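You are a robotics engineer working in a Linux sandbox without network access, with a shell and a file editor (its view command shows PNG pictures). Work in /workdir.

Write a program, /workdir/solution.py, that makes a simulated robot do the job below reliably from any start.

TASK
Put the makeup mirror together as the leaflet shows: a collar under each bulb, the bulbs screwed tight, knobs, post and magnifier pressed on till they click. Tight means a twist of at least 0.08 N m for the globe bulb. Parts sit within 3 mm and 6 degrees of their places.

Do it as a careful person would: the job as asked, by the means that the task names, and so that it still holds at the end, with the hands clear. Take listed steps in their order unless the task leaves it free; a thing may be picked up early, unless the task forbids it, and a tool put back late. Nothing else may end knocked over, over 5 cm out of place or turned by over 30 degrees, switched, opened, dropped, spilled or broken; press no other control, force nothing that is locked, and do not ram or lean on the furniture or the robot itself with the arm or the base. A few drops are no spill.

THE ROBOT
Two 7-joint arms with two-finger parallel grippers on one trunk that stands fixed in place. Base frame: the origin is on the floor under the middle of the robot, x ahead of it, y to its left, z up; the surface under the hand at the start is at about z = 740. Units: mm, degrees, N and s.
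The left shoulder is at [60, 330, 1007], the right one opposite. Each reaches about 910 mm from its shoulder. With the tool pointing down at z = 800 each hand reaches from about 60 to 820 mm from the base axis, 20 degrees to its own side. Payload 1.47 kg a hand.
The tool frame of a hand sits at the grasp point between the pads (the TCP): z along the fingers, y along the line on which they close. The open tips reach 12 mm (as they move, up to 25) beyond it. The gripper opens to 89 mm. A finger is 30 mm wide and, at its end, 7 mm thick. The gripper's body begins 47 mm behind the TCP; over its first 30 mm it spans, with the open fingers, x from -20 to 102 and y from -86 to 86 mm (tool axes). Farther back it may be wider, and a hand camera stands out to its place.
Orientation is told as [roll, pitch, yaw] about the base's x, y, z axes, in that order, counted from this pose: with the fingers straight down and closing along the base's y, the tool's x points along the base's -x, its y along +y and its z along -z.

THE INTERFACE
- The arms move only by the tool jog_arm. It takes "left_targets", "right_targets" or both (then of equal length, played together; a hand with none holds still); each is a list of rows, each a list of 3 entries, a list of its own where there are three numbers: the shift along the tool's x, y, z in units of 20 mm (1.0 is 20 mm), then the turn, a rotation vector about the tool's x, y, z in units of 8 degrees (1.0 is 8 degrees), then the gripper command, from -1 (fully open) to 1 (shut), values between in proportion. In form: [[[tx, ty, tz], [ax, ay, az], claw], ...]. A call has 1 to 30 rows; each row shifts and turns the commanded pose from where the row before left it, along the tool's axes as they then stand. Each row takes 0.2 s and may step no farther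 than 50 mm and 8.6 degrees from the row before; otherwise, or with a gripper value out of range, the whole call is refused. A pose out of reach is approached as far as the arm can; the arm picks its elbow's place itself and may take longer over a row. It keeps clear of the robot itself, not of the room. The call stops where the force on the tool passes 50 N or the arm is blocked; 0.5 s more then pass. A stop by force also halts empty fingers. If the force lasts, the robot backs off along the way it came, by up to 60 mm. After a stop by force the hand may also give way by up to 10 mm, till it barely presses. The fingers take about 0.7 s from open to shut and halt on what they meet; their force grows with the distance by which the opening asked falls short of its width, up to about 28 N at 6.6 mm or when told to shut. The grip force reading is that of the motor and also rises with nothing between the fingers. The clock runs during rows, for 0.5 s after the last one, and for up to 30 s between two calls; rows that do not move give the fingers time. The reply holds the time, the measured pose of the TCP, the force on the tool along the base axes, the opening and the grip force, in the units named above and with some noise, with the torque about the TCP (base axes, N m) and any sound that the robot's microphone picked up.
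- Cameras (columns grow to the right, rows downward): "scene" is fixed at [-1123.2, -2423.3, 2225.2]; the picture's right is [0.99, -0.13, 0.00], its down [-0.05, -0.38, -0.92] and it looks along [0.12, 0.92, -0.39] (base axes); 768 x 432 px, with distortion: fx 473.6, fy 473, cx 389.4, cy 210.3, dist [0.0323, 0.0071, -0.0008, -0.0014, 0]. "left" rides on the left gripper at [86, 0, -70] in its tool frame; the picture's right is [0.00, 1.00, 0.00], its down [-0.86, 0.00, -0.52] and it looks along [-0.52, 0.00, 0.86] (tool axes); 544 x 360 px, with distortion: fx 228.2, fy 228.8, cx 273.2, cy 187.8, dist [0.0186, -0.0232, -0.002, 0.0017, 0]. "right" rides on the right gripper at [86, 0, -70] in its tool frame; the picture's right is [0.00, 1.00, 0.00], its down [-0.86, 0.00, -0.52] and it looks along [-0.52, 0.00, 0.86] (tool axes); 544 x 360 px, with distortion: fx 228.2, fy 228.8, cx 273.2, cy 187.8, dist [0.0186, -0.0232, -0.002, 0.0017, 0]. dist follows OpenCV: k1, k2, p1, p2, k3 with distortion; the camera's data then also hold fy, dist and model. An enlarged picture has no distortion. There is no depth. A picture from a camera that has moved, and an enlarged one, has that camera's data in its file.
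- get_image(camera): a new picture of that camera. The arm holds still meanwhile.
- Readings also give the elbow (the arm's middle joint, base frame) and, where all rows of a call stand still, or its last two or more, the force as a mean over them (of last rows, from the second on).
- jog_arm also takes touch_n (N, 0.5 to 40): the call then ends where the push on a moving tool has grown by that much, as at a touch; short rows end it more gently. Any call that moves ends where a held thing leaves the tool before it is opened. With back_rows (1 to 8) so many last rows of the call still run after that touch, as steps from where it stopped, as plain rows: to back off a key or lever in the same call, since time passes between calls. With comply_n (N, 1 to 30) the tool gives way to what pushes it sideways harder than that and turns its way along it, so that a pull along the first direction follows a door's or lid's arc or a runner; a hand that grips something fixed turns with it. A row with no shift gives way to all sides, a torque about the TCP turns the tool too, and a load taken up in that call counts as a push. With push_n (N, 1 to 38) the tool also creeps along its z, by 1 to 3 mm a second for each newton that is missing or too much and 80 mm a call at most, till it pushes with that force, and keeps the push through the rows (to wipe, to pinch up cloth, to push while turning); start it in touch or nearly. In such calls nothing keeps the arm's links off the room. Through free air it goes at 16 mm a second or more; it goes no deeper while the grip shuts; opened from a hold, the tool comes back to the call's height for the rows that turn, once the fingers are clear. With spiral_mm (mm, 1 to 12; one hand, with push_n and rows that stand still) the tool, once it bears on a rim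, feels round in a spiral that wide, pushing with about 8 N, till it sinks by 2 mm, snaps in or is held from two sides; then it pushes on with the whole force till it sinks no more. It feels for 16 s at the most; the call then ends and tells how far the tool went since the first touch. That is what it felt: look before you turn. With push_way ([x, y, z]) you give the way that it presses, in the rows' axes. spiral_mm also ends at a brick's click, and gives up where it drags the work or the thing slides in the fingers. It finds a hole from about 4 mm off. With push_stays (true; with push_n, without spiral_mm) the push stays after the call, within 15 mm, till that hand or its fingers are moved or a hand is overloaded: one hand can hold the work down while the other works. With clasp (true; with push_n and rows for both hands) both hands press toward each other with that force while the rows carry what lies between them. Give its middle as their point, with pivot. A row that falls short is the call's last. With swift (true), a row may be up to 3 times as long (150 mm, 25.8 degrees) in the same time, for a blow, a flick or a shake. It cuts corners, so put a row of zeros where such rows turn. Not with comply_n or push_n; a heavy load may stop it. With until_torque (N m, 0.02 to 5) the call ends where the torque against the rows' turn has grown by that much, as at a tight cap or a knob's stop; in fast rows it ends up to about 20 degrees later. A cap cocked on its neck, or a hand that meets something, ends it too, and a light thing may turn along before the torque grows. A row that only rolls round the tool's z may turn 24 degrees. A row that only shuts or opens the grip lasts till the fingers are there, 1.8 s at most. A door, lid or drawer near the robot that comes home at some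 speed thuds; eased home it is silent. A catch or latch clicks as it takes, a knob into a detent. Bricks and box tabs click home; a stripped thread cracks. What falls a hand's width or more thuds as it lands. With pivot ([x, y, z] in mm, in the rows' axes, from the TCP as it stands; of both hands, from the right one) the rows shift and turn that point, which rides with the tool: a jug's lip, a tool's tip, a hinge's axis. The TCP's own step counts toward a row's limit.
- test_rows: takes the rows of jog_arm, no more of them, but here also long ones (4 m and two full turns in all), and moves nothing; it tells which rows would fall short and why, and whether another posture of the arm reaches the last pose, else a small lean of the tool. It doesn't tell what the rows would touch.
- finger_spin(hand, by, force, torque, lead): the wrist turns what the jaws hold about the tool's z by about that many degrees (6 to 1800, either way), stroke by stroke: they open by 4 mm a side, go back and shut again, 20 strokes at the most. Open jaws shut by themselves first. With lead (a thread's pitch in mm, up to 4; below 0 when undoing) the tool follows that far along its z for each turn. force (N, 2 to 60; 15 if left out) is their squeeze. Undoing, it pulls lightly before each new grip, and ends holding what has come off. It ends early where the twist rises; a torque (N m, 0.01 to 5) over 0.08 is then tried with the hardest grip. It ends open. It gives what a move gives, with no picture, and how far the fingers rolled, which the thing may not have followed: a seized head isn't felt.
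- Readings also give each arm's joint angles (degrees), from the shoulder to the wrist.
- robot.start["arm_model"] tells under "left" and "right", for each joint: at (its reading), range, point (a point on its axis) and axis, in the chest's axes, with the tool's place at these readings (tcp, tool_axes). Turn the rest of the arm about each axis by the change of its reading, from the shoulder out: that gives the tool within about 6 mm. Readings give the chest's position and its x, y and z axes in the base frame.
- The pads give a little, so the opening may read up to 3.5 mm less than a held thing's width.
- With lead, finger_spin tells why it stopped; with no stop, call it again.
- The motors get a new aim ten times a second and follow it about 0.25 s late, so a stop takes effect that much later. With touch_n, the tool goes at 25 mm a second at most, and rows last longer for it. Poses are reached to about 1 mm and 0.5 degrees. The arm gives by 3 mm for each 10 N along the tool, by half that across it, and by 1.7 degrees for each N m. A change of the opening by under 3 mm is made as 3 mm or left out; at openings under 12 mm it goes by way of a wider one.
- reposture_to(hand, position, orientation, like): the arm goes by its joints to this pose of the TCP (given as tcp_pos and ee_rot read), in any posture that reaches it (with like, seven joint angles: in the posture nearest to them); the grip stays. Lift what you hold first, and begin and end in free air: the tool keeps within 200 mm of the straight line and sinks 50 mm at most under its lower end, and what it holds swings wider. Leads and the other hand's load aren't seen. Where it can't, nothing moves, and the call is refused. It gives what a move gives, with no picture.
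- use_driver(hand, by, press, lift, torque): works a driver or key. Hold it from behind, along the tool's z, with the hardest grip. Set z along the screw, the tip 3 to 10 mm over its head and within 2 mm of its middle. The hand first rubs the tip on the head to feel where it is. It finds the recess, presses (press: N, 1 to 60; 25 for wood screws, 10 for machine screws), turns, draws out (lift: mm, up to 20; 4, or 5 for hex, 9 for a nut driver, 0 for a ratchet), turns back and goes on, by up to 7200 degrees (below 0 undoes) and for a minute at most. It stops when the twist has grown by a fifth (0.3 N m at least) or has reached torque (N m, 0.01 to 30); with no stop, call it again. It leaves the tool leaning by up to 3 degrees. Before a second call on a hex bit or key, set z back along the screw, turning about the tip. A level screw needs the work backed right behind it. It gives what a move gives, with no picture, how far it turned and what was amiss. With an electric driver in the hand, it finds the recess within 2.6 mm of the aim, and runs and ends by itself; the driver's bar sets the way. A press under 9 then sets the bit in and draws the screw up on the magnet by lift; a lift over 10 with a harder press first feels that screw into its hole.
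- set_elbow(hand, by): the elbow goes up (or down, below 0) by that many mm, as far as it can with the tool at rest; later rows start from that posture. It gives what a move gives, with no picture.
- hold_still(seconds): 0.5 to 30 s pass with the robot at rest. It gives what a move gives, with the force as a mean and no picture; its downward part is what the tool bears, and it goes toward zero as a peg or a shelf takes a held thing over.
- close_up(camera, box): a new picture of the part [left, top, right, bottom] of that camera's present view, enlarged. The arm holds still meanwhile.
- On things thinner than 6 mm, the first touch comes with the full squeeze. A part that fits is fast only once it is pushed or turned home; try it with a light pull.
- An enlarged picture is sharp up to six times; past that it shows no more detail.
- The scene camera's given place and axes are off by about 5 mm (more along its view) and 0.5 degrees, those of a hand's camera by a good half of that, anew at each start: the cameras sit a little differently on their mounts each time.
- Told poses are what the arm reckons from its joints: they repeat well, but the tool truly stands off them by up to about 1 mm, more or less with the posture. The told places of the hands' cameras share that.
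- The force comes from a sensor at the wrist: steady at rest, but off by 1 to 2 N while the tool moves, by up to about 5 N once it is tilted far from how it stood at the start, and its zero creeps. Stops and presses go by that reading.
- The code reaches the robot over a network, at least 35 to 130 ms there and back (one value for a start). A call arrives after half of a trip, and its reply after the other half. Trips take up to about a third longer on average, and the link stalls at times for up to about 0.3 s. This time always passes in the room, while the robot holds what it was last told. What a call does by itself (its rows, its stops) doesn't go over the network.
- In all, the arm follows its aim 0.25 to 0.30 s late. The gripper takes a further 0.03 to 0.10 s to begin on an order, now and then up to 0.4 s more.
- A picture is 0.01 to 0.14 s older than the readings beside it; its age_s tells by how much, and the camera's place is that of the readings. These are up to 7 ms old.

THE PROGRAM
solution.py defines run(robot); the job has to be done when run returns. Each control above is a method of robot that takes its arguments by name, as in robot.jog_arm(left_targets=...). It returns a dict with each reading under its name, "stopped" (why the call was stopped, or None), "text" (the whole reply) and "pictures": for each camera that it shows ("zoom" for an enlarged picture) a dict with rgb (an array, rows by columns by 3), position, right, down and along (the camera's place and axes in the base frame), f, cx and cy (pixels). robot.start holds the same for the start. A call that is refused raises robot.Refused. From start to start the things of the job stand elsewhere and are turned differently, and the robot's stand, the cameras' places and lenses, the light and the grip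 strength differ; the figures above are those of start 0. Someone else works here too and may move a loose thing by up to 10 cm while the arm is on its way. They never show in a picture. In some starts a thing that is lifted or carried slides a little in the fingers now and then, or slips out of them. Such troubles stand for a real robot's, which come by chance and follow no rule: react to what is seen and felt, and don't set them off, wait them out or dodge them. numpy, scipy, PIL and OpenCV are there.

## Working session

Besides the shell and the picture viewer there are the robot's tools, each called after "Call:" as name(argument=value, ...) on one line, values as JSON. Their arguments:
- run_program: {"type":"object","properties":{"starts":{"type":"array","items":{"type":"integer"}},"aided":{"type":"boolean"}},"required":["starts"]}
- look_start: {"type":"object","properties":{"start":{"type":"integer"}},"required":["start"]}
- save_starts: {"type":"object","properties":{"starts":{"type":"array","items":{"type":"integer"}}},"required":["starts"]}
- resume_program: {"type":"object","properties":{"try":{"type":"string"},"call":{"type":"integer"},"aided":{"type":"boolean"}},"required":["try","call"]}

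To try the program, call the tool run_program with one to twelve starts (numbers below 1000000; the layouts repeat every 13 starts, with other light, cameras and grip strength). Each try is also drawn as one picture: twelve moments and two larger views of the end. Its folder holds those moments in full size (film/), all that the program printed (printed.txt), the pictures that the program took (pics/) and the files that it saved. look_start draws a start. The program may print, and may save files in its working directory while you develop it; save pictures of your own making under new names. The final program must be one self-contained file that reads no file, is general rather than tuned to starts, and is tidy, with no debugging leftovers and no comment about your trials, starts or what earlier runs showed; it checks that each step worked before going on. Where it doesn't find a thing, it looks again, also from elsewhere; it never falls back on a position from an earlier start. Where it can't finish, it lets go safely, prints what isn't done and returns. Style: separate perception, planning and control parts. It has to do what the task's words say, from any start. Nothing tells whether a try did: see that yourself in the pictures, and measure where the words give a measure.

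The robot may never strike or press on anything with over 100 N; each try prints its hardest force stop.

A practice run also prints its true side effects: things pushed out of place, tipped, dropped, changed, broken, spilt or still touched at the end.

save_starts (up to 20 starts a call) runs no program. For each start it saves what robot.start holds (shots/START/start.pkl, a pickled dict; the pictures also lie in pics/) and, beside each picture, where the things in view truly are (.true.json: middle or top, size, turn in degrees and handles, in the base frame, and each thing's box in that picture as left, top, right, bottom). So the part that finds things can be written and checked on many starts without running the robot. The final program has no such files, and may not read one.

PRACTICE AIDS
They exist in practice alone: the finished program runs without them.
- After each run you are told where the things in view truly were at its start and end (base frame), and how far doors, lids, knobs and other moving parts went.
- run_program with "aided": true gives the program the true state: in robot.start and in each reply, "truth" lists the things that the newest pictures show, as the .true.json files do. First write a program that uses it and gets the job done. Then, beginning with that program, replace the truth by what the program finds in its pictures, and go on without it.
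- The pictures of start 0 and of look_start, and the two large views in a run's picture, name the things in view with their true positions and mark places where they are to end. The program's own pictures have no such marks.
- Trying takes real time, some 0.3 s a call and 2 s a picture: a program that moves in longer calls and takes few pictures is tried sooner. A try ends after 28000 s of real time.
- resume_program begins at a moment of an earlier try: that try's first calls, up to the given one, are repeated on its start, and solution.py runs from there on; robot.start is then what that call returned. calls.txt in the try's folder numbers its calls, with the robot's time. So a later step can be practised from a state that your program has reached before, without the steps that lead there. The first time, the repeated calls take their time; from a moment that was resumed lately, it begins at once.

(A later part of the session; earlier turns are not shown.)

```bash
cd /workdir/dev/src; cat 42_job.py
```

```text
class Job:
    """Works through the seats in the leaflet's order, and looks afresh whenever a step goes wrong."""
    STATIONS = {'right': [((x, y, 1060), (x, y, 745)) for x, y in
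                          ((400, -430), (560, -430), (720, -430), (720, -130), (560, -130), (400, -130))],
                'left': [((x, 130, 1060), (x, 130, 745)) for x in (400, 560, 720)] +
                        [((x, 200, 1080), (x + 15, 400, 745)) for x in (700, 570, 420)]}
    STATION_SHIFTS = ((0, 0, 0), (-45, -50, 0), (25, 45, -20), (-30, 40, 20))
    PATIENCE = 5

    def __init__(self, robot):
        start = robot.start
        if 'arm_model' not in start: start = dict(start, arm_model=pickle.load(open('/workdir/shots/0/start.pkl', 'rb'))['arm_model'])  # DBG
        self.body, self.scene = Body(robot), Scene()
        self.planner = Planner(self.scene, {hand: Kinematics(start['arm_model'][hand], np.array(start['chest position']))
                                            for hand in HANDS})
        self.arms = {hand: Arm(self.body, hand, self.planner) for hand in HANDS}
        self.eyes = {hand: Eye(arm) for hand, arm in self.arms.items()}
        self.surveys, self.stale, self.last_move = 0, True, None

    def run(self):
        while seat := self.next_seat():
            self.last_move = None
            note('== call', self.body.__dict__.get('calls', 0), seat.kind.name, seat.at, 'survey' if self.stale else 'secure' if seat.thing else 'bring')  # DBG
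            try:
                if self.stale:
                    self.survey()
                elif seat.thing:
                    self.secure(seat)
                else:
                    self.bring(seat)
            except (Trouble, self.body.robot.Refused) as trouble:
                print(f'{seat.kind.name}: {trouble}')
                note('TROUBLE', trouble); self.nt = getattr(self, 'nt', 0) + 1  # DBG
                if self.nt >= 6 or time.time() - _T0 > 3300: print('DEV STOP'); return  # DBG
                seat.setbacks += 1
                self.recover()
        self.finish()

    def next_seat(self):
        """The earliest step that can still be done; within a step, the seats far from the arms come first."""
        def order(seat):
            shoulders = [kinematics.shoulder for kinematics in self.planner.kinematics.values()]
            reach = np.linalg.norm(self.scene.place(seat).p - shoulders, axis=1).min() if self.scene.mirror else 0
            return LEAFLET_ORDER.index(seat.kind), seat.thing is None, int(seat.setbacks), -reach

        if self.scene.mirror is None and self.surveys >= self.PATIENCE:
            return None
        return min((seat for seat in self.scene.seats if not seat.done and seat.setbacks < self.PATIENCE and
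                    (seat.below is None or seat.below.done)), key=order, default=None)

    def recover(self):
        """Put down what is held, and distrust what was known of the table."""
        self.stale = True
        if self.last_move:
            self.planner.failures.append((self.last_move.hand, self.last_move.tool))
        for arm in self.arms.values():
            if arm.tool.p[2] < FACE_Z + 100:
                arm.rise(40)
            if arm.load:
                self.let_go(arm)

    def finish(self):
        for hand in HANDS:
            with suppress(Trouble):
                self.park(hand)
        undone = Counter(seat.kind.name for seat in self.scene.seats if not seat.done)
        if undone:
            print('Not done:', ', '.join(f'{count} x {name}' for name, count in undone.items()))
        else:
            print('The mirror is put together.')

    # Moving about and looking

    def park(self, hand):
        arm = self.arms[hand]
        if arm.tool.gap(PARKING[hand])[0] > 10:
            move = self.planner.reach(hand, PARKING[hand])
            arm.travel(move.tool, move.joints)

    def go(self, move, height=HOVER):
        """Bring a hand over the pose of a move, with the other hand out of the way."""
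        expect(move and np.isfinite(move.cost), 'no way was found to get at it')
        self.park(HANDS[move.hand == 'left'])
        arm, self.last_move = self.arms[move.hand], move
        arm.travel(move.tool.shifted(height * UP), move.joints)
        if not arm.load:
            arm.set_opening(move.opening)
        return arm, self.eyes[move.hand]

    def survey(self):
        """Look over the whole table, each time from somewhat different stations."""
        shift, pictures = np.array(self.STATION_SHIFTS[self.surveys % len(self.STATION_SHIFTS)]), []
        self.surveys += 1
        for hand, stations in self.STATIONS.items():
            eye = self.eyes[hand]
            for place, target in stations:
                with suppress(Trouble):
                    self.go(self.planner.look(hand, eye.mount, place + shift, target + shift * [1, 1, 0]), 0)
                    pictures.append((eye, eye.take('get_image')))
                    eye.calibrate()
        expect(pictures, 'the hands cannot look over the table')
        if not self.scene.mirror and self.scene.find_mirror(Survey([eye.view(picture) for eye, picture in pictures])):
            for hand in HANDS:
                with suppress(Trouble):
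                    self.true_up(hand)
        survey = Survey([eye.view(picture) for eye, picture in pictures])
        pickle.dump([(v.hand, v.rgb, v.tool.p, v.tool.R, v.camera.p, v.camera.R, v.focal, v.centre, v.dist) for v in survey.views], open(f'survey{self.surveys}.pkl', 'wb'))  # DBG
        pickle.dump({h: (e.told.p, e.told.R, e.mount.p, e.mount.R) for h, e in self.eyes.items()}, open('mounts.pkl', 'wb'))  # DBG
        expect(self.scene.update(survey, self.look_closer), 'the mirror was not found')
        note('survey: mirror', self.scene.mirror.p, 'missing', {k.name: self.scene.missing(k) for k in LEAFLET_ORDER if self.scene.missing(k)})  # DBG
        self.stale = False

    def true_up(self, hand):
        """Refine the tilt of a hand's camera by spinning the hand over the nearest socket."""
        shoulder, eye, views = self.planner.kinematics[hand].shoulder, self.eyes[hand], []
        socket = min((self.scene.mirror @ Pose(at) for at in SOCKETS), key=lambda s: np.linalg.norm(s.p - shoulder))
        for heading in -80, 0, 80:
            self.go(self.planner.reach(hand, Pose(socket.p + 190 * UP, turn(UP, heading) @ FORWARD)), 0)
            views.append(eye.zoom(socket(SOCKET.middle), 25))
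        eye.mount = true_mount(views, socket)

    def look_closer(self, point):
        """An enlarged view of a point, if a hand can get one."""
        moves = [self.planner.look(hand, eye.mount, point + [x, y, 250], point) for hand, eye in self.eyes.items()
                 for x, y in ((0, 0), (-90, -math.copysign(110, point[1])))]
        with suppress(Trouble):
            return [self.go(min(moves, key=lambda move: move.cost), 0)[1].zoom(point, 50)]
        return []

    def sight(self, seat, arm):
        """The exact place of a seat, as the camera over it sees it."""
        scene, eye = self.scene, self.eyes[arm.hand]
        for again in False, True:
            if again:
                expect(self.find_mirror(arm), 'the mirror is not where it was')
            screens = [solid for solid in scene.solids() if isinstance(solid[0], Turned)] + arm.held
            marks = scene.marks_in_sight(seat, eye.outlook(), screens, skip=seat.thing is not None)
            views = [eye.zoom(scene.place(seat)(at + shape.middle), shape.radius + 12) for shape, at in marks]
            place = scene.sight(seat, marks, views, screens) if marks else None
            if place:
                return place
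        raise Trouble('the seat cannot be made out')

    def find_mirror(self, arm):
        """Search for the mirror from above where the hand is."""
        eye, here = self.eyes[arm.hand], arm.tool
        low = eye.view(eye.take('get_image'))
        arm.rise(70)
        found = self.scene.find_mirror(Survey([eye.view(eye.take('get_image')), low]))
        if self.planner.space().hand_cost(Pose.stack([here]), arm.opening)[0] < np.inf:
            arm.lower(here)
        return found

    # Carrying

    def bring(self, seat):
        """Carry a part to its seat, or to a place from which it can be taken better."""
        scene = self.scene
        things = scene.loose(seat.kind)
        expect(things, 'none was found')
        strays = [thing for thing in things if np.linalg.norm((thing.waist - scene.place(seat).p)[:2]) < 40]
        leg = self.planner.carry(seat.kind, scene.place(seat), strays or things)
        if leg.take: note(' plan', leg.take.hand, leg.cost, 'final' if leg.final else 'STAGE', leg.thing.waist, angle(leg.thing.pose.axis, UP), 'tilt', angle(leg.take.tool.axis, -UP), angle(leg.put.tool.axis, -UP), 'grip', leg.grip([0, 0, seat.kind.waist]), 'open', leg.take.opening)  # DBG
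        arm = self.take(leg)
        for attempt in range(4) if arm else ():
            self.go(leg.put)
            self.check_grip(arm)
            place = self.sight(seat, arm) if leg.final else leg.goal
            if leg.final and seat.kind is BULBS:
                self.inspect(seat.below, arm, place @ Pose(seat.below.at - seat.at))
            distance, turned = aligned(leg.put.tool, arm.load.grip, place).gap(leg.put.tool)
            if turned > 6 or distance > 8:
                leg = self.planner.carry_on(leg.thing, arm.hand, arm.load.grip, scene.place(seat))
                note(' replan', distance, turned, leg.cost)  # DBG
            elif not leg.final:
                seat.setbacks += 0.5
                return self.put_down(arm, leg)
            elif self.insert(arm, leg, place, attempt):
                seat.thing = self.release(arm, leg.put.opening)
                height = self.inspect(seat, arm)
                seat.done = seat.kind is COLLARS and height < 1.5
                return None
        expect(not arm, 'it does not go into its seat')
        seat.setbacks += 0.25

    def take(self, leg):
        """Pick a part up; gives the arm, or None if the part lies so differently that the plan is void."""
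        arm, eye = self.go(leg.take)
        thing, kind = leg.thing, leg.thing.kind
        fit = self.scene.recognise(kind, thing.waist[:2], [eye.zoom(thing.waist, 0.8 * kind.width + 18)], thing)
        note('  take', fit.score, fit.share, fit.pose.p - thing.pose.p, angle(fit.pose.axis, thing.pose.axis), fit.pose([0, 0, kind.waist]))  # DBG
        if fit.score < Scene.FOUND:
            self.scene.forget(thing)
            raise Trouble('it is not where it was seen')
        thing.pose, tool = fit.pose, aligned(leg.take.tool, leg.grip, fit.pose)
        distance, turned = tool.gap(leg.take.tool)
        if distance > 5 or turned > 10:
            return None
        with arm.retreating():
            arm.lower(tool.shifted(20 * approach(tool)), tool.shifted(8 * approach(tool)))
            arm.settle(tool.shifted(8 * approach(tool)), 0.7)
            arm.feel(tool)
            expect(arm.tool.gap(tool)[0] < 2.5, 'the fingers do not get round it')
            arm.set_opening(0)
            note('  shut', arm.opening, arm.tool.p - tool.p, arm.reading('contact_force'))  # DBG
            if not -4 < arm.opening - kind.width < 2.5:
                arm.set_opening(leg.take.opening)
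                raise Trouble('the fingers did not take it properly')
            grip = arm.tool.inverse() @ thing.pose
            arm.load = Load(thing, grip.shifted([0, leg.grip.p[1] - grip.p[1], 0]), replace(leg.take, tool=tool))
            self.scene.forget(thing)
        return arm

    def check_grip(self, arm):
        """Make sure that the part is still in the hand, and measure how it sits there."""
        load, eye = arm.load, self.eyes[arm.hand]
        kind = load.thing.kind
        expect(arm.opening > 3, 'it slipped out of the fingers')
        view = eye.zoom(arm.part([0, 0, kind.shape.high / 2]), max(kind.shape.radius, kind.shape.high / 2) + 10)
        fit = find_grip(kind, load.grip, view.placed(Pose(), eye.mount, arm.opening))
        expect(fit.score > 0.3, 'it cannot be made out in the hand')
        load.grip = fit.pose

    def insert(self, arm, leg, place, attempt):
        """Lower the held part into its seat, feeling round the aim if need be; False if it doesn't go in."""
        kind, grip = leg.thing.kind, arm.load.grip

        def over(height, offset):
            return aligned(leg.put.tool, grip, place.shifted(offset + height * place.axis))

        def height():
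            return (arm.part.p - place.p) @ place.axis

        offsets = [np.zeros(3)] + [(0.9 + 0.3 * attempt) * leaning(90, 45 * attempt + a) for a in range(0, 360, 90)]
        arm.lower(over(kind.meets + 4, 0))
        for offset in offsets:
            arm.settle(over(kind.meets + 2, offset), 0.6, grip.p)
            idle = arm.reading('contact_force')
            note('  aim', offset, 'err', arm.part.p - over(kind.meets + 2, offset)(grip.p))  # DBG
            arm.feel(over(-1, offset))
            note('  felt', height(), arm.part.p - place.p)  # DBG
            before = np.inf
            while kind.holds - 0.5 < height() < before - 0.7:
                before = height()
                arm.push(7, -place.axis, idle)
                note('  pushed', height(), arm.part.p - place.p)  # DBG
            expect(arm.opening > 3, 'it slipped out of the fingers')
            if height() < kind.holds + 1:
                return True
            arm.rise(kind.meets + 3 - height())
        arm.rise(HOVER - kind.meets)
        return False

    def release(self, arm, opening):
        """Open the fingers and draw the hand back; gives the thing, which is part of the scene again."""
        thing = Thing(arm.load.thing.kind, arm.part)
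        arm.set_opening(opening)
        arm.load = None
        self.scene.things.append(thing)
        arm.jog(arm.tool.shifted(20 * approach(arm.tool)), arm.tool.shifted(HOVER * UP), step=10)
        return thing

    def put_down(self, arm, leg):
        """Lower the held part till it touches the table, and leave it there."""
        tool = aligned(leg.put.tool, arm.load.grip, leg.goal)
        arm.feel(tool.shifted(12 * UP), force=4.5, step=4)
        arm.feel(tool.shifted(-3 * UP))
        self.release(arm, leg.put.opening)

    def let_go(self, arm):
        """Get rid of a held part gently: on a free spot, else where it came from, else right below."""
        thing, grip, take = arm.load.thing, arm.load.grip, arm.load.take
        arm.stay(2)
        if arm.opening < 3:
            arm.load = None
            return None
        for leg in self.planner.set_down(thing, arm.hand, grip), Leg(goal=thing.pose, put=take):
            with suppress(Trouble):
                self.go(leg.put)
                return self.put_down(arm, leg)
        arm.feel(arm.tool.shifted((TABLE_Z - arm.part.p[2]) * UP), step=3)
        self.release(arm, take.opening)

    # Making fast

    def inspect(self, seat, arm, place=None):
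        """See that a part stands in its seat, unless it is hidden; gives its height over its final place."""
        scene, thing = self.scene, seat.thing
        place = place or self.sight(seat, arm)
        fit = scene.seated(seat, place, self.eyes[arm.hand].zoom(thing.waist, seat.kind.shape.radius + 20), arm.held)
        local = place.inverse() @ fit.pose
        note('  inspect', seat.kind.name, fit.score, fit.share, local.p, angle(local.axis, UP))  # DBG
        if fit.share > 0.25:
            thing.pose = scene.place(seat) @ local
            if fit.score < Scene.FOUND or not scene.stands_in(thing, seat):
                scene.forget(thing)
                raise Trouble(f'the {seat.kind.name} does not stand in its seat')
        return scene.place(seat).inverse()(thing.pose.p)[2]

    def secure(self, seat):
        if seat.kind is BULBS:
            self.screw(seat)
        else:
            self.press(seat)
        seat.done, seat.thing.pose = True, self.scene.place(seat)

    def press(self, seat):
        """Press a part home with the tips of the shut fingers, harder and harder till it clicks."""
        move = self.planner.press(seat.thing)
        arm, _ = self.go(move)
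        clicks, down = self.body.clicks, -self.scene.mirror.axis
        with arm.retreating():
            arm.lower(move.tool.shifted(6 * UP))
            idle = arm.reading('contact_force')
            expect(arm.feel(move.tool.shifted(-6 * UP)), 'it is not there to be pressed')
            note('  press touch', arm.tool.p - move.tool.p, angle(move.tool.axis, -UP))  # DBG
            for force in (10,) if seat.kind is COLLARS else (15, 27, 38):
                if self.body.clicks == clicks:
                    arm.push(force, down, idle)
            if self.body.clicks == clicks and seat.kind is not COLLARS:
                arm.rise(3)
                arm.feel(arm.tool.shifted(22 * down), force=40, step=0.8)
        if self.body.clicks == clicks:
            expect(self.inspect(seat, arm) < (1.5 if seat.kind is COLLARS else 0.6), 'it does not click home')

    def screw(self, seat):
        """Screw a bulb in, stroke by stroke, till it is tight."""
        move, stroke = self.planner.screw(seat.thing, self.scene.place(seat))
        note(' screw plan', move.hand, move.cost, stroke, angle(move.tool.axis, -UP) if move.hand else 0)  # DBG
        arm, _ = self.go(move)
        grip = move.tool.inverse() @ self.scene.place(seat)
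        height = max(self.inspect(seat, arm), 0)
        place = self.scene.place(seat)

        def at(turned, height):
            return place.shifted(height * place.axis) @ Pose(R=turn(UP, -turned)) @ grip.inverse()

        with arm.retreating(move.opening):
            arm.lower(at(0, height))
            for _ in range(math.ceil(BULB_TURNS * 360 / stroke)):
                arm.settle(at(0, height), 0.7, grip([0, 0, BULBS.waist]))
                idle = arm.reading('ft_torque')
                arm.set_opening(0)
                expect(-4 < arm.opening - BULBS.width < 2.5, 'the fingers did not take it properly')
                f0 = arm.reading('contact_force')  # DBG
                angles = np.linspace(0, stroke, math.ceil(stroke / 7.6) + 1)
                stopped = arm.jog(*(at(a, height - BULB_LEAD * a / 360) for a in angles[1:]), until_torque=1.2 * TIGHT)
                turned = arm.tool.gap(at(0, height))[1]
                note('  stroke', turned, height, f0, arm.reading('contact_force'), arm.reading('ft_torque') - idle, arm.opening, bool(stopped))  # DBG
                if stopped and self.tighten(arm, place, idle):
                    break
                height = max(height - BULB_LEAD * turned / 360, 0)
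                arm.set_opening(move.opening)
                arm.jog(*(at(a, height) for a in angles[1:][angles[1:] < turned - 1][::-1]), at(0, height))
            else:
                raise Trouble('it does not get tight')
        expect(self.inspect(seat, arm) < 2.2, 'it is stuck before it is home')

    @staticmethod
    def tighten(arm, place, idle):
        """Turn on degree by degree; True once the bulb resists with well over the twist that is asked for."""
        for step in range(35):
            arm.jog(arm.tool.turned(turn(place.axis, -1), place.p))
            twist = (arm.reading('ft_torque') - idle) @ place.axis
            note('  tighten', twist, arm.reading('contact_force'))  # DBG
            if twist > 3 * TIGHT or (step > 1 and twist < TIGHT / 2):
                break
        return twist > 3 * TIGHT


def run(robot):
    Job(robot).run()
```

```bash
cd /workdir/dev/src; cat 20_view.py 22_survey.py
```

```text
# ---------------------------------------------------------------- perception

NARROWING = (2, 1.4, 1, .6, .4, .3)     # how far from a contour its edges are sought, round after round


class View:
    """A picture together with the place of the camera and of the hand that took it."""

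    def __init__(self, picture, told_mount, mount, opening, hand=None):
        self.hand = hand
        self.tool = camera_pose(picture) @ told_mount.inverse()
        self.camera = self.tool @ mount
        self.opening = opening
        self.rgb = picture['rgb']
        self.height, self.width = self.rgb.shape[:2]
        self.focal = np.array([picture['f'], picture.get('fy', picture['f'])])
        self.centre = np.array([picture['cx'], picture['cy']])
        self.dist = np.array(picture.get('dist', np.zeros(5)), float)
        self.tone = cv2.GaussianBlur(np.log(self.rgb.astype(np.float32) + 30), (0, 0), 1.1)
        self.slopes = [cv2.Sobel(self.tone, -1, dx, 1 - dx, scale=1 / 8) for dx in (1, 0)]

    def project(self, points):
        local = (np.asarray(points, float) - self.camera.p) @ self.camera.R
        flat = local[..., :2] / np.maximum(local[..., 2:], 1e-3)
        if self.dist.any():
            k1, k2, p1, p2, k3 = self.dist
            x, y = flat[..., 0], flat[..., 1]
            r2 = np.minimum(x * x + y * y, 2.5)
            gain = 1 + r2 * (k1 + r2 * (k2 + r2 * k3))
            flat = np.stack([x * gain + 2 * p1 * x * y + p2 * (r2 + 2 * x * x),
                             y * gain + 2 * p2 * x * y + p1 * (r2 + 2 * y * y)], -1)
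        return flat * self.focal + self.centre

    def placed(self, tool, mount, opening):
        """The same picture and lens with the hand somewhere else."""
        view = copy(self)
        view.tool, view.camera, view.opening = tool, tool @ mount, opening
        return view

    def on_plane(self, pixel, point, normal):
        """The point of a plane that a pixel shows; the normal is on the camera's side."""
        flat = cv2.undistortPoints(np.reshape((pixel - self.centre) / self.focal, (1, 1, 2)), np.eye(3), self.dist)
        ray = self.camera.R @ [*flat.ravel(), 1]
        return self.camera.p + ray * ((point - self.camera.p) @ normal) / min(ray @ normal, -1e-3)

    def scale(self, points):
        """Pixels per mm at these points."""
        return self.focal[0] / np.maximum((points - self.camera.p) @ self.camera.axis, 1)

    def inside(self, pixels, margin=2):
        return ((pixels > margin) & (pixels < [self.width - 1 - margin, self.height - 1 - margin])).all(-1)

    def behind_fingers(self, points):
        to_tool = self.tool.inverse()
        points, eye = to_tool(points), to_tool(self.camera.p)
        return np.any([box.hides(points, eye) for box in finger_boxes(self.opening)], 0)

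    def sees(self, points):
        return self.inside(self.project(points)) & ~self.behind_fingers(points)

    @cached_property
    def unmasked(self):
        """The pixels that look past the fingers."""
        flat = (np.stack(np.indices((self.width, self.height)), -1).swapaxes(0, 1) - self.centre) / self.focal
        hidden = self.behind_fingers(self.camera(np.dstack([flat, np.ones(flat.shape[:2])]) * 300))
        free = ~ndimage.binary_dilation(hidden, iterations=4)
        free[[0, -1]], free[:, [0, -1]] = False, False
        return free.astype(np.float32)

    def open_at(self, pixels):
        return sample(self.unmasked, pixels) > 0.99

    def edge_strength(self, pixels, normals):
        """How fast the colour changes across the normals, with edges that run another way played down."""
        du, dv = (sample(s, pixels) for s in self.slopes)
        across = ((du * normals[..., :1] + dv * normals[..., 1:]) ** 2).sum(-1)
        total = (du * du + dv * dv).sum(-1) + 1e-9
        return np.sqrt(across) * (across / total) ** 2


def camera_pose(picture):
    axes = np.array([picture['right'], picture['down'], picture['along']]).T
    return Pose(picture['position'], Rotation.from_matrix(axes).as_matrix())


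def sample(image, pixels):
    """The values of an image at an array of pixels."""
    flat = np.clip(pixels, -10, 1e4).astype(np.float32).reshape(-1, 2)
    rows = np.resize(flat, (len(flat) // 256 + 1, 256, 2))
    values = cv2.remap(image, rows, None, cv2.INTER_LINEAR, borderMode=cv2.BORDER_REPLICATE)
    return values.reshape(-1, *image.shape[2:])[:len(flat)].reshape(pixels.shape[:-1] + image.shape[2:])


def saturate(strength):
    """Edge strength as a figure from 0 (grain) to 1 (a clear edge)."""
    return strength ** 2 / (strength ** 2 + 0.02 ** 2)


class Outline:
    """The contour of a shape at a pose, as far as one view shows it."""

    def __init__(self, view, shape, pose, spacing=0.8, screens=()):
        local, tangents = shape.contour(pose.inverse()(view.camera.p), spacing)
        points, tangents = pose(local), tangents @ pose.R.T
        keep = view.inside(view.project(points))
        if shape is not FINGER_EDGES:
            keep &= ~view.behind_fingers(points)
        for other, place in screens:
            into = place.inverse()
            keep[keep] = ~other.hides(into(points[keep]), into(view.camera.p))
        self.view, self.points, self.share = view, points[keep], keep.mean() if len(keep) else 0
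        self.pixels = view.project(self.points)
        self.normals = unit(view.project(self.points + 0.1 * tangents[keep]) - self.pixels)[:, ::-1] * [1, -1]

    def match(self, width):
        """For each point: how far along its normal the nearest edge lies (mm), how sure and how exact that is."""
        scale = self.view.scale(self.points)
        reach = int(2.5 * width * scale.mean()) + 2
        steps = np.arange(-reach, reach + 1.)
        strength = self.view.edge_strength(self.pixels[:, None] + steps[:, None] * self.normals[:, None],
                                           self.normals[:, None])
        before, here, after = strength[:, :-2], strength[:, 1:-1], strength[:, 2:]
        peak = (here >= before) & (here > after)
        fraction = np.clip(0.5 * (after - before) / np.maximum(2 * here - before - after, 1e-9), -1, 1)
        offsets = (steps[1:-1] + fraction) / scale[:, None]
        spread = np.maximum(width, 0.6 / scale)
        weights = peak * saturate(here) * np.exp(-0.5 * (offsets / spread[:, None]) ** 2)
        best = np.arange(len(weights)), weights.argmax(1)
        return offsets[best], weights[best], spread

    def jacobian(self, pivot):
        """How a shift and a turn about the pivot move each point along its normal (mm)."""
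        across = self.normals @ self.view.camera.R[:, :2].T
        rays = self.points - self.view.camera.p
        rays /= (rays @ self.view.camera.axis)[:, None]
        gradient = across - (across * rays).sum(1, keepdims=True) * self.view.camera.axis
        return np.hstack([gradient, np.cross(self.points - pivot, gradient)])


@dataclass
class Fit:
    pose: Pose
    score: float        # the mean agreement of the contour with the edges, from 0 to 1
    share: float = 1.   # the part of the contour that is in sight
    points: int = 1

    @property
    def evidence(self):
        """Agreement beyond chance, summed, so that a fit gains by each edge that it explains."""
        return (self.score - 0.18) * self.points


def fit_contour(views, shape, pose, shift, tilt, widths=(1., .6, .35, .2, .2), screens=(), spacing=0.8, spin=1e-3):
    """Move a shape till its contour lies on the edges of the views.

    `shift` (mm along the base axes), `tilt` and `spin` (degrees) tell how far the given pose is trusted.
    """
    prior = np.diag(1 / np.r_[np.broadcast_to(shift, 3), np.radians([tilt, tilt, spin])] ** 2)
    prior[3:, 3:] = pose.R @ prior[3:, 3:] @ pose.R.T
    moved = np.zeros(6)
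    for width in widths:
        outlines = [Outline(v, shape, pose, spacing, screens) for v in views]
        outlines = [o for o in outlines if len(o.points) > 5]
        if not outlines:
            return Fit(pose, 0, 0)
        offsets, weights, spread = np.hstack([o.match(width) for o in outlines])
        rows = np.vstack([o.jacobian(pose.p) for o in outlines])
        step, trust = np.zeros(6), weights
        for _ in range(3):
            weighted = rows * (trust / (4 * spread ** 2))[:, None]
            step = np.linalg.solve(weighted.T @ rows + prior, weighted.T @ offsets - prior @ moved)
            trust = weights / (1 + ((offsets - rows @ step) / (0.6 * spread)) ** 2)
        moved += step
        pose = Pose(pose.p + step[:3], Rotation.from_rotvec(step[3:]).as_matrix() @ pose.R)
    return Fit(pose, weights.mean(), max(o.share for o in outlines), len(weights))


class Sweep:
    """Slides contours over a picture to find where they lie on its edges."""
    WAYS = 12

    def __init__(self, view, near):
        self.view = view
        self.shrink = min(1., 1.6 / view.scale(near))
        tone = cv2.resize(view.tone, None, fx=self.shrink, fy=self.shrink, interpolation=cv2.INTER_AREA)
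        du, dv = (cv2.Sobel(tone, -1, dx, 1 - dx, scale=1 / 8) for dx in (1, 0))
        total = (du * du + dv * dv).sum(-1) + 1e-9
        self.maps = []
        for a in np.arange(self.WAYS) * np.pi / self.WAYS:
            across = ((du * np.cos(a) + dv * np.sin(a)) ** 2).sum(-1)
            edges = saturate(0.5 * np.sqrt(across) * (across / total) ** 3).astype(np.float32)
            self.maps.append(cv2.GaussianBlur(edges, (0, 0), 0.8))

    def best(self, shape, pose, radius, screens=(), spacing=1.6, normal=UP):
        """The pose, slid across the normal by up to about `radius`, that meets most edges."""
        outline = Outline(self.view, shape, pose, spacing, screens)
        if len(outline.points) < 8:
            return Fit(pose, 0, 0)
        reach = int(radius * self.view.scale(pose.p) * self.shrink) + 1
        spots = np.round((outline.pixels + 0.5) * self.shrink - 0.5).astype(int)
        ways = np.round(np.arctan2(*outline.normals.T[::-1]) / np.pi * self.WAYS).astype(int) % self.WAYS
        total = np.zeros((2 * reach + 1, 2 * reach + 1), np.float32)
        for (u, v), way in zip(spots, ways):
            patch = self.maps[way][max(v - reach, 0):v + reach + 1, max(u - reach, 0):u + reach + 1]
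            top, left = max(reach - v, 0), max(reach - u, 0)
            total[top:top + patch.shape[0], left:left + patch.shape[1]] += patch
        row, col = np.unravel_index(total.argmax(), total.shape)
        middle = outline.points.mean(0)
        pixel = self.view.project(middle) + np.array([col - reach, row - reach]) / self.shrink
        pose = pose.shifted(self.view.on_plane(pixel, middle, normal) - middle)
        return Fit(pose, total.max() / len(spots), outline.share, len(spots))


def locate(shape, guesses, views, radius, shift, tilt, spin=1e-3, screens=(), normal=UP):
    """The best fit of a shape that lies within `radius` of one of the guessed poses.

    The first view picks among the guesses; all views then refine the best few.
    """
    sweep = Sweep(views[0], guesses[0].p)
    swept = [sweep.best(shape, guess, radius, screens, normal=normal) for guess in guesses]
    swept.sort(key=lambda fit: -fit.evidence)
    fits = [fit_contour(views, shape, fit.pose, shift, tilt, NARROWING, screens, 1.2, spin) for fit in swept[:6]]
    return max(fits, key=lambda fit: fit.evidence)


def find_mount(views):
    """The camera's true place on the hand, from enlarged views of the two open finger tips."""
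    tool, ray = views[0].tool, unit(views[0].tool.p - views[0].camera.p)
    sweeps, fits = [Sweep(view, tool.p) for view in views], []
    for depth in range(-6, 7, 3):
        middle = np.mean([sweep.best(FINGER_EDGES, tool.shifted(depth * ray), 9, spacing=.8).pose.p
                          for sweep in sweeps], 0)
        fits.append(fit_contour(views, FINGER_EDGES, Pose(middle, tool.R), 4, .35, (2, 1.5, 1, .6, .3, .2, .15),
                                spin=.35))
    fit = max(fits, key=lambda f: f.score)
    return replace(fit, pose=fit.pose.inverse() @ views[0].camera)


def true_mount(views, socket):
    """The camera's place on the hand, tilted so that a socket stays put in views between which the hand was spun."""
    mount = views[0].tool.inverse() @ views[0].camera
    fits = [locate(SOCKET, [socket], [view], 8, (3, 3, .05), .1) for view in views]
    rows = np.vstack([np.c_[np.eye(2), view.tool.R[:2, :2]] for view in views])
    seen = np.concatenate([fit.pose.p[:2] for fit in fits])
    solution = np.linalg.lstsq(rows, seen, rcond=None)[0]
    depth = views[0].tool.inverse()(socket(SOCKET.middle))[2]
    note('true_mount', [round(f.score, 2) for f in fits], solution, depth, rows @ solution - seen)  # DBG
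    if min(fit.score for fit in fits) < 0.35 or np.abs(rows @ solution - seen).max() > 1:
        return mount
    return mount.turned(swing([*solution[2:], depth], UP), np.zeros(3))


def find_grip(kind, expected, view):
    """Where a part truly sits in the hand; the view and the poses are in the hand's frame."""
    steady = fit_contour([view], kind.shape, expected, (.7, 1, .5), 1.5, (1.5, 1, .6, .4, .3, .3))
    waist = expected([0, 0, kind.waist])
    ray = unit(view.camera.p - waist)
    guesses = [expected.turned(turn([0, 1, 0], tilt), waist).shifted(depth * ray)
               for tilt in range(-48, 49, 8) for depth in (-8, -4, 0, 4, 8)]
    slipped = locate(kind.shape, guesses, [view], 14, (4, 1, 4), 6, normal=ray)
    note('  grip', kind.name, steady.score, steady.pose.p - expected.p, angle(steady.pose.axis, expected.axis), 'loose', slipped.score, slipped.pose.p - expected.p, angle(slipped.pose.axis, expected.axis))  # DBG
    return slipped if slipped.score > steady.score + 0.06 and slipped.evidence > steady.evidence else steady


class Grid:
    """Square cells over the robot's surroundings; rows run along x, columns along y."""

    def __init__(self, cell, low, high):
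        self.cell, self.low = cell, np.array(low, np.float32)
        self.shape = tuple(np.round((high - self.low) / cell).astype(int))
        self.xy = np.stack(np.indices(self.shape), -1).astype(np.float32) * cell + self.low

    def at(self, z):
        return np.dstack([self.xy, np.broadcast_to(z, self.shape)])

    def index(self, points):
        cells = np.clip(np.round((points[..., :2] - self.low) / self.cell), 0, np.array(self.shape) - 1).astype(int)
        return cells[..., 0], cells[..., 1]

    def disc(self, radius):
        reach = int(radius / self.cell)
        return (np.hypot(*np.ogrid[-reach:reach + 1, -reach:reach + 1]) <= radius / self.cell + 0.2).astype(np.uint8)

    def opened(self, mask, radius):
        return cv2.morphologyEx(mask.astype(np.uint8), cv2.MORPH_OPEN, self.disc(radius)) > 0

    def match(self, signal, pattern, size, headings, z):
        """The pose at which a pattern (a function of points in its own frame) agrees best with the signal."""
        reach = int(size / 2 / self.cell)
        offsets = np.dstack([*np.mgrid[-reach:reach + 1, -reach:reach + 1] * self.cell, np.zeros((2 * reach + 1,) * 2)])
        best = Fit(None, -np.inf)
        for heading in headings:
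            kernel = pattern(offsets @ turn(UP, heading)).astype(np.float32)
            scores = cv2.filter2D(signal.astype(np.float32), -1, kernel / np.abs(kernel).sum(),
                                  borderType=cv2.BORDER_CONSTANT)
            if scores.max() > best.score:
                best = Fit(Pose([*self.xy.reshape(-1, 2)[scores.argmax()], z], turn(UP, heading)), scores.max())
        return best


def patch_pattern(box, rim, hole=None):
    """+1 on a box (but for its hole) and -1 on a rim round it."""
    def pattern(points):
        inside = box.covers(points) & np.logical_not(hole and hole.covers(points))
        return np.where(inside, 1, -1) * box.covers(points, rim)
    return pattern


class Survey:
    """Wide views of the table, sorted by colour."""
    grid = Grid(2.5, (180, -880), (1020, 800))

    def __init__(self, views):
        self.views = views
        self.colours = {}
        for hand in HANDS:
            own = [v for v in views if v.hand == hand]
            if own:
                self.colours.update(zip(own, self.sort_colours(np.array([v.rgb for v in own], np.float32))))

    @staticmethod
    def sort_colours(pictures):
        """Masks of wood, pink, gold and dark for the pictures of one camera, measured against its own grey."""
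        r, g, b = np.moveaxis(np.log(ndimage.gaussian_filter(pictures, (0, 1, 1, 0)) + 8), -1, 0)
        red, yellow = r - g, g - b
        lit = (g > 4.2) & (r < 5.5)
        grey = np.array([0.03, 0.06])
        for _ in range(6):
            neutral = lit & (np.hypot(red - grey[0], yellow - grey[1]) < 0.07)
            grey = np.array([red[neutral].mean(), yellow[neutral].mean()]) if neutral.any() else grey
        red, yellow = red - grey[0], yellow - grey[1]
        dark = np.clip(2 * (np.median(g[neutral]) - g) - 0.6, 0, 1)
        masks = dict(wood=(red > 0.05) & (yellow > 0.3 * red) & (yellow < 0.3) & (dark < 1),
                     pink=(red > 0.06) & (yellow < 0.15 * red) & (dark < 0.5),
                     gold=(yellow > 0.3) & (red > -0.02), dark=dark * (yellow < 0.1))
        return [{name: mask[i].astype(np.float32) for name, mask in masks.items()} for i in range(len(pictures))]

    def share(self, colour, z):
        """For each cell at height z: the share of the views on it that show this colour; NaN if there is none."""
        points = self.grid.at(z)
        total, count = np.zeros((2, *self.grid.shape))
        for view in self.views:
            pixels = view.project(points)
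            seen = view.open_at(pixels)
            total += seen * sample(self.colours[view][colour], pixels)
            count += seen
        return total / np.where(count > 0, count, np.nan)

    def find(self, colour, box, z, headings, rim, hole=None, where=True, sign=1):
        """The pose of a flat thing of one colour (with sign -1: of any other colour)."""
        signal = np.nan_to_num(sign * (2 * self.share(colour, z) * where - 1))
        size = np.linalg.norm((box.high - box.low)[:2] + 2 * rim)
        return self.grid.match(signal, patch_pattern(box, rim, hole), size, headings, z)

    def roundness(self, z, radius, where, ball):
        """For the cells at height z: how well the views show the outline of a ball, or a level disc, there."""
        centres = self.grid.at(z)[where]
        total, count = np.zeros((2, len(centres)))
        a = np.linspace(0, 2 * np.pi, 16, endpoint=False)[:, None]
        for view in self.views:
            seen = view.open_at(view.project(centres))
            middle = centres[seen, None]
            facing = unit(middle - view.camera.p) if ball else UP
            side = unit(np.cross(facing, [1., 0., 0.]))
            pixels = view.project(middle + radius * (np.cos(a) * side + np.sin(a) * np.cross(facing, side)))
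            total[seen] += saturate(view.edge_strength(pixels, unit(pixels - view.project(middle)))).mean(1)
            count[seen] += 1
        result = np.zeros(self.grid.shape)
        result[where] = total / (count + 0.3)
        return result

    def blobs(self, colour, z, radius, where):
        """For the cells at height z: how much more of a colour lies within the radius than just beyond it."""
        share = np.nan_to_num(self.share(colour, z)).astype(np.float32)
        inner, outer = (cv2.filter2D(share, -1, d / d.sum()) for d in map(self.grid.disc, (radius, radius + 8)))
        return (inner - 0.7 * outer) * where

    def peaks(self, scores, least, most):
        """The places of the best local maxima, best first."""
        top = (scores == ndimage.maximum_filter(scores, footprint=self.grid.disc(18))) & (scores > least)
        return self.grid.xy[top][np.argsort(-scores[top])[:most]]

    def candidates(self, kind, floor, where):
        """Where parts of this kind may lie, the likeliest place first."""
        if kind is BULBS:
            scores = np.max([self.roundness(floor + h, 20, where, True) for h in (20, 27, 41)], 0)
        elif kind is MAGNIFIERS:
            scores = np.max([self.roundness(floor + h, 24.5, where, False) for h in (20, 25)], 0)
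        elif kind is KNOBS:
            scores = self.roundness(floor + 16, 11.5, where, False) + self.blobs('dark', floor + 12, 12, where)
        else:
            scores = np.max([self.blobs('gold', floor + h, kind.width / 2, where) for _, h in kind.rests], 0)
        return self.peaks(scores, 0.05, len(kind.seats) + 8)

    def showing(self, point):
        """The views that show a point, the steepest first."""
        around = point + 22 * np.array([(0, 0, 0), (1, 0, 0), (-1, 0, 0), (0, 1, 0), (0, -1, 0)])
        shown = {view: view.open_at(view.project(around)).sum() for view in self.views}
        return sorted((view for view in self.views if shown[view] > 1),
                      key=lambda view: angle(view.camera.p - point, UP) - 20 * shown[view])
```

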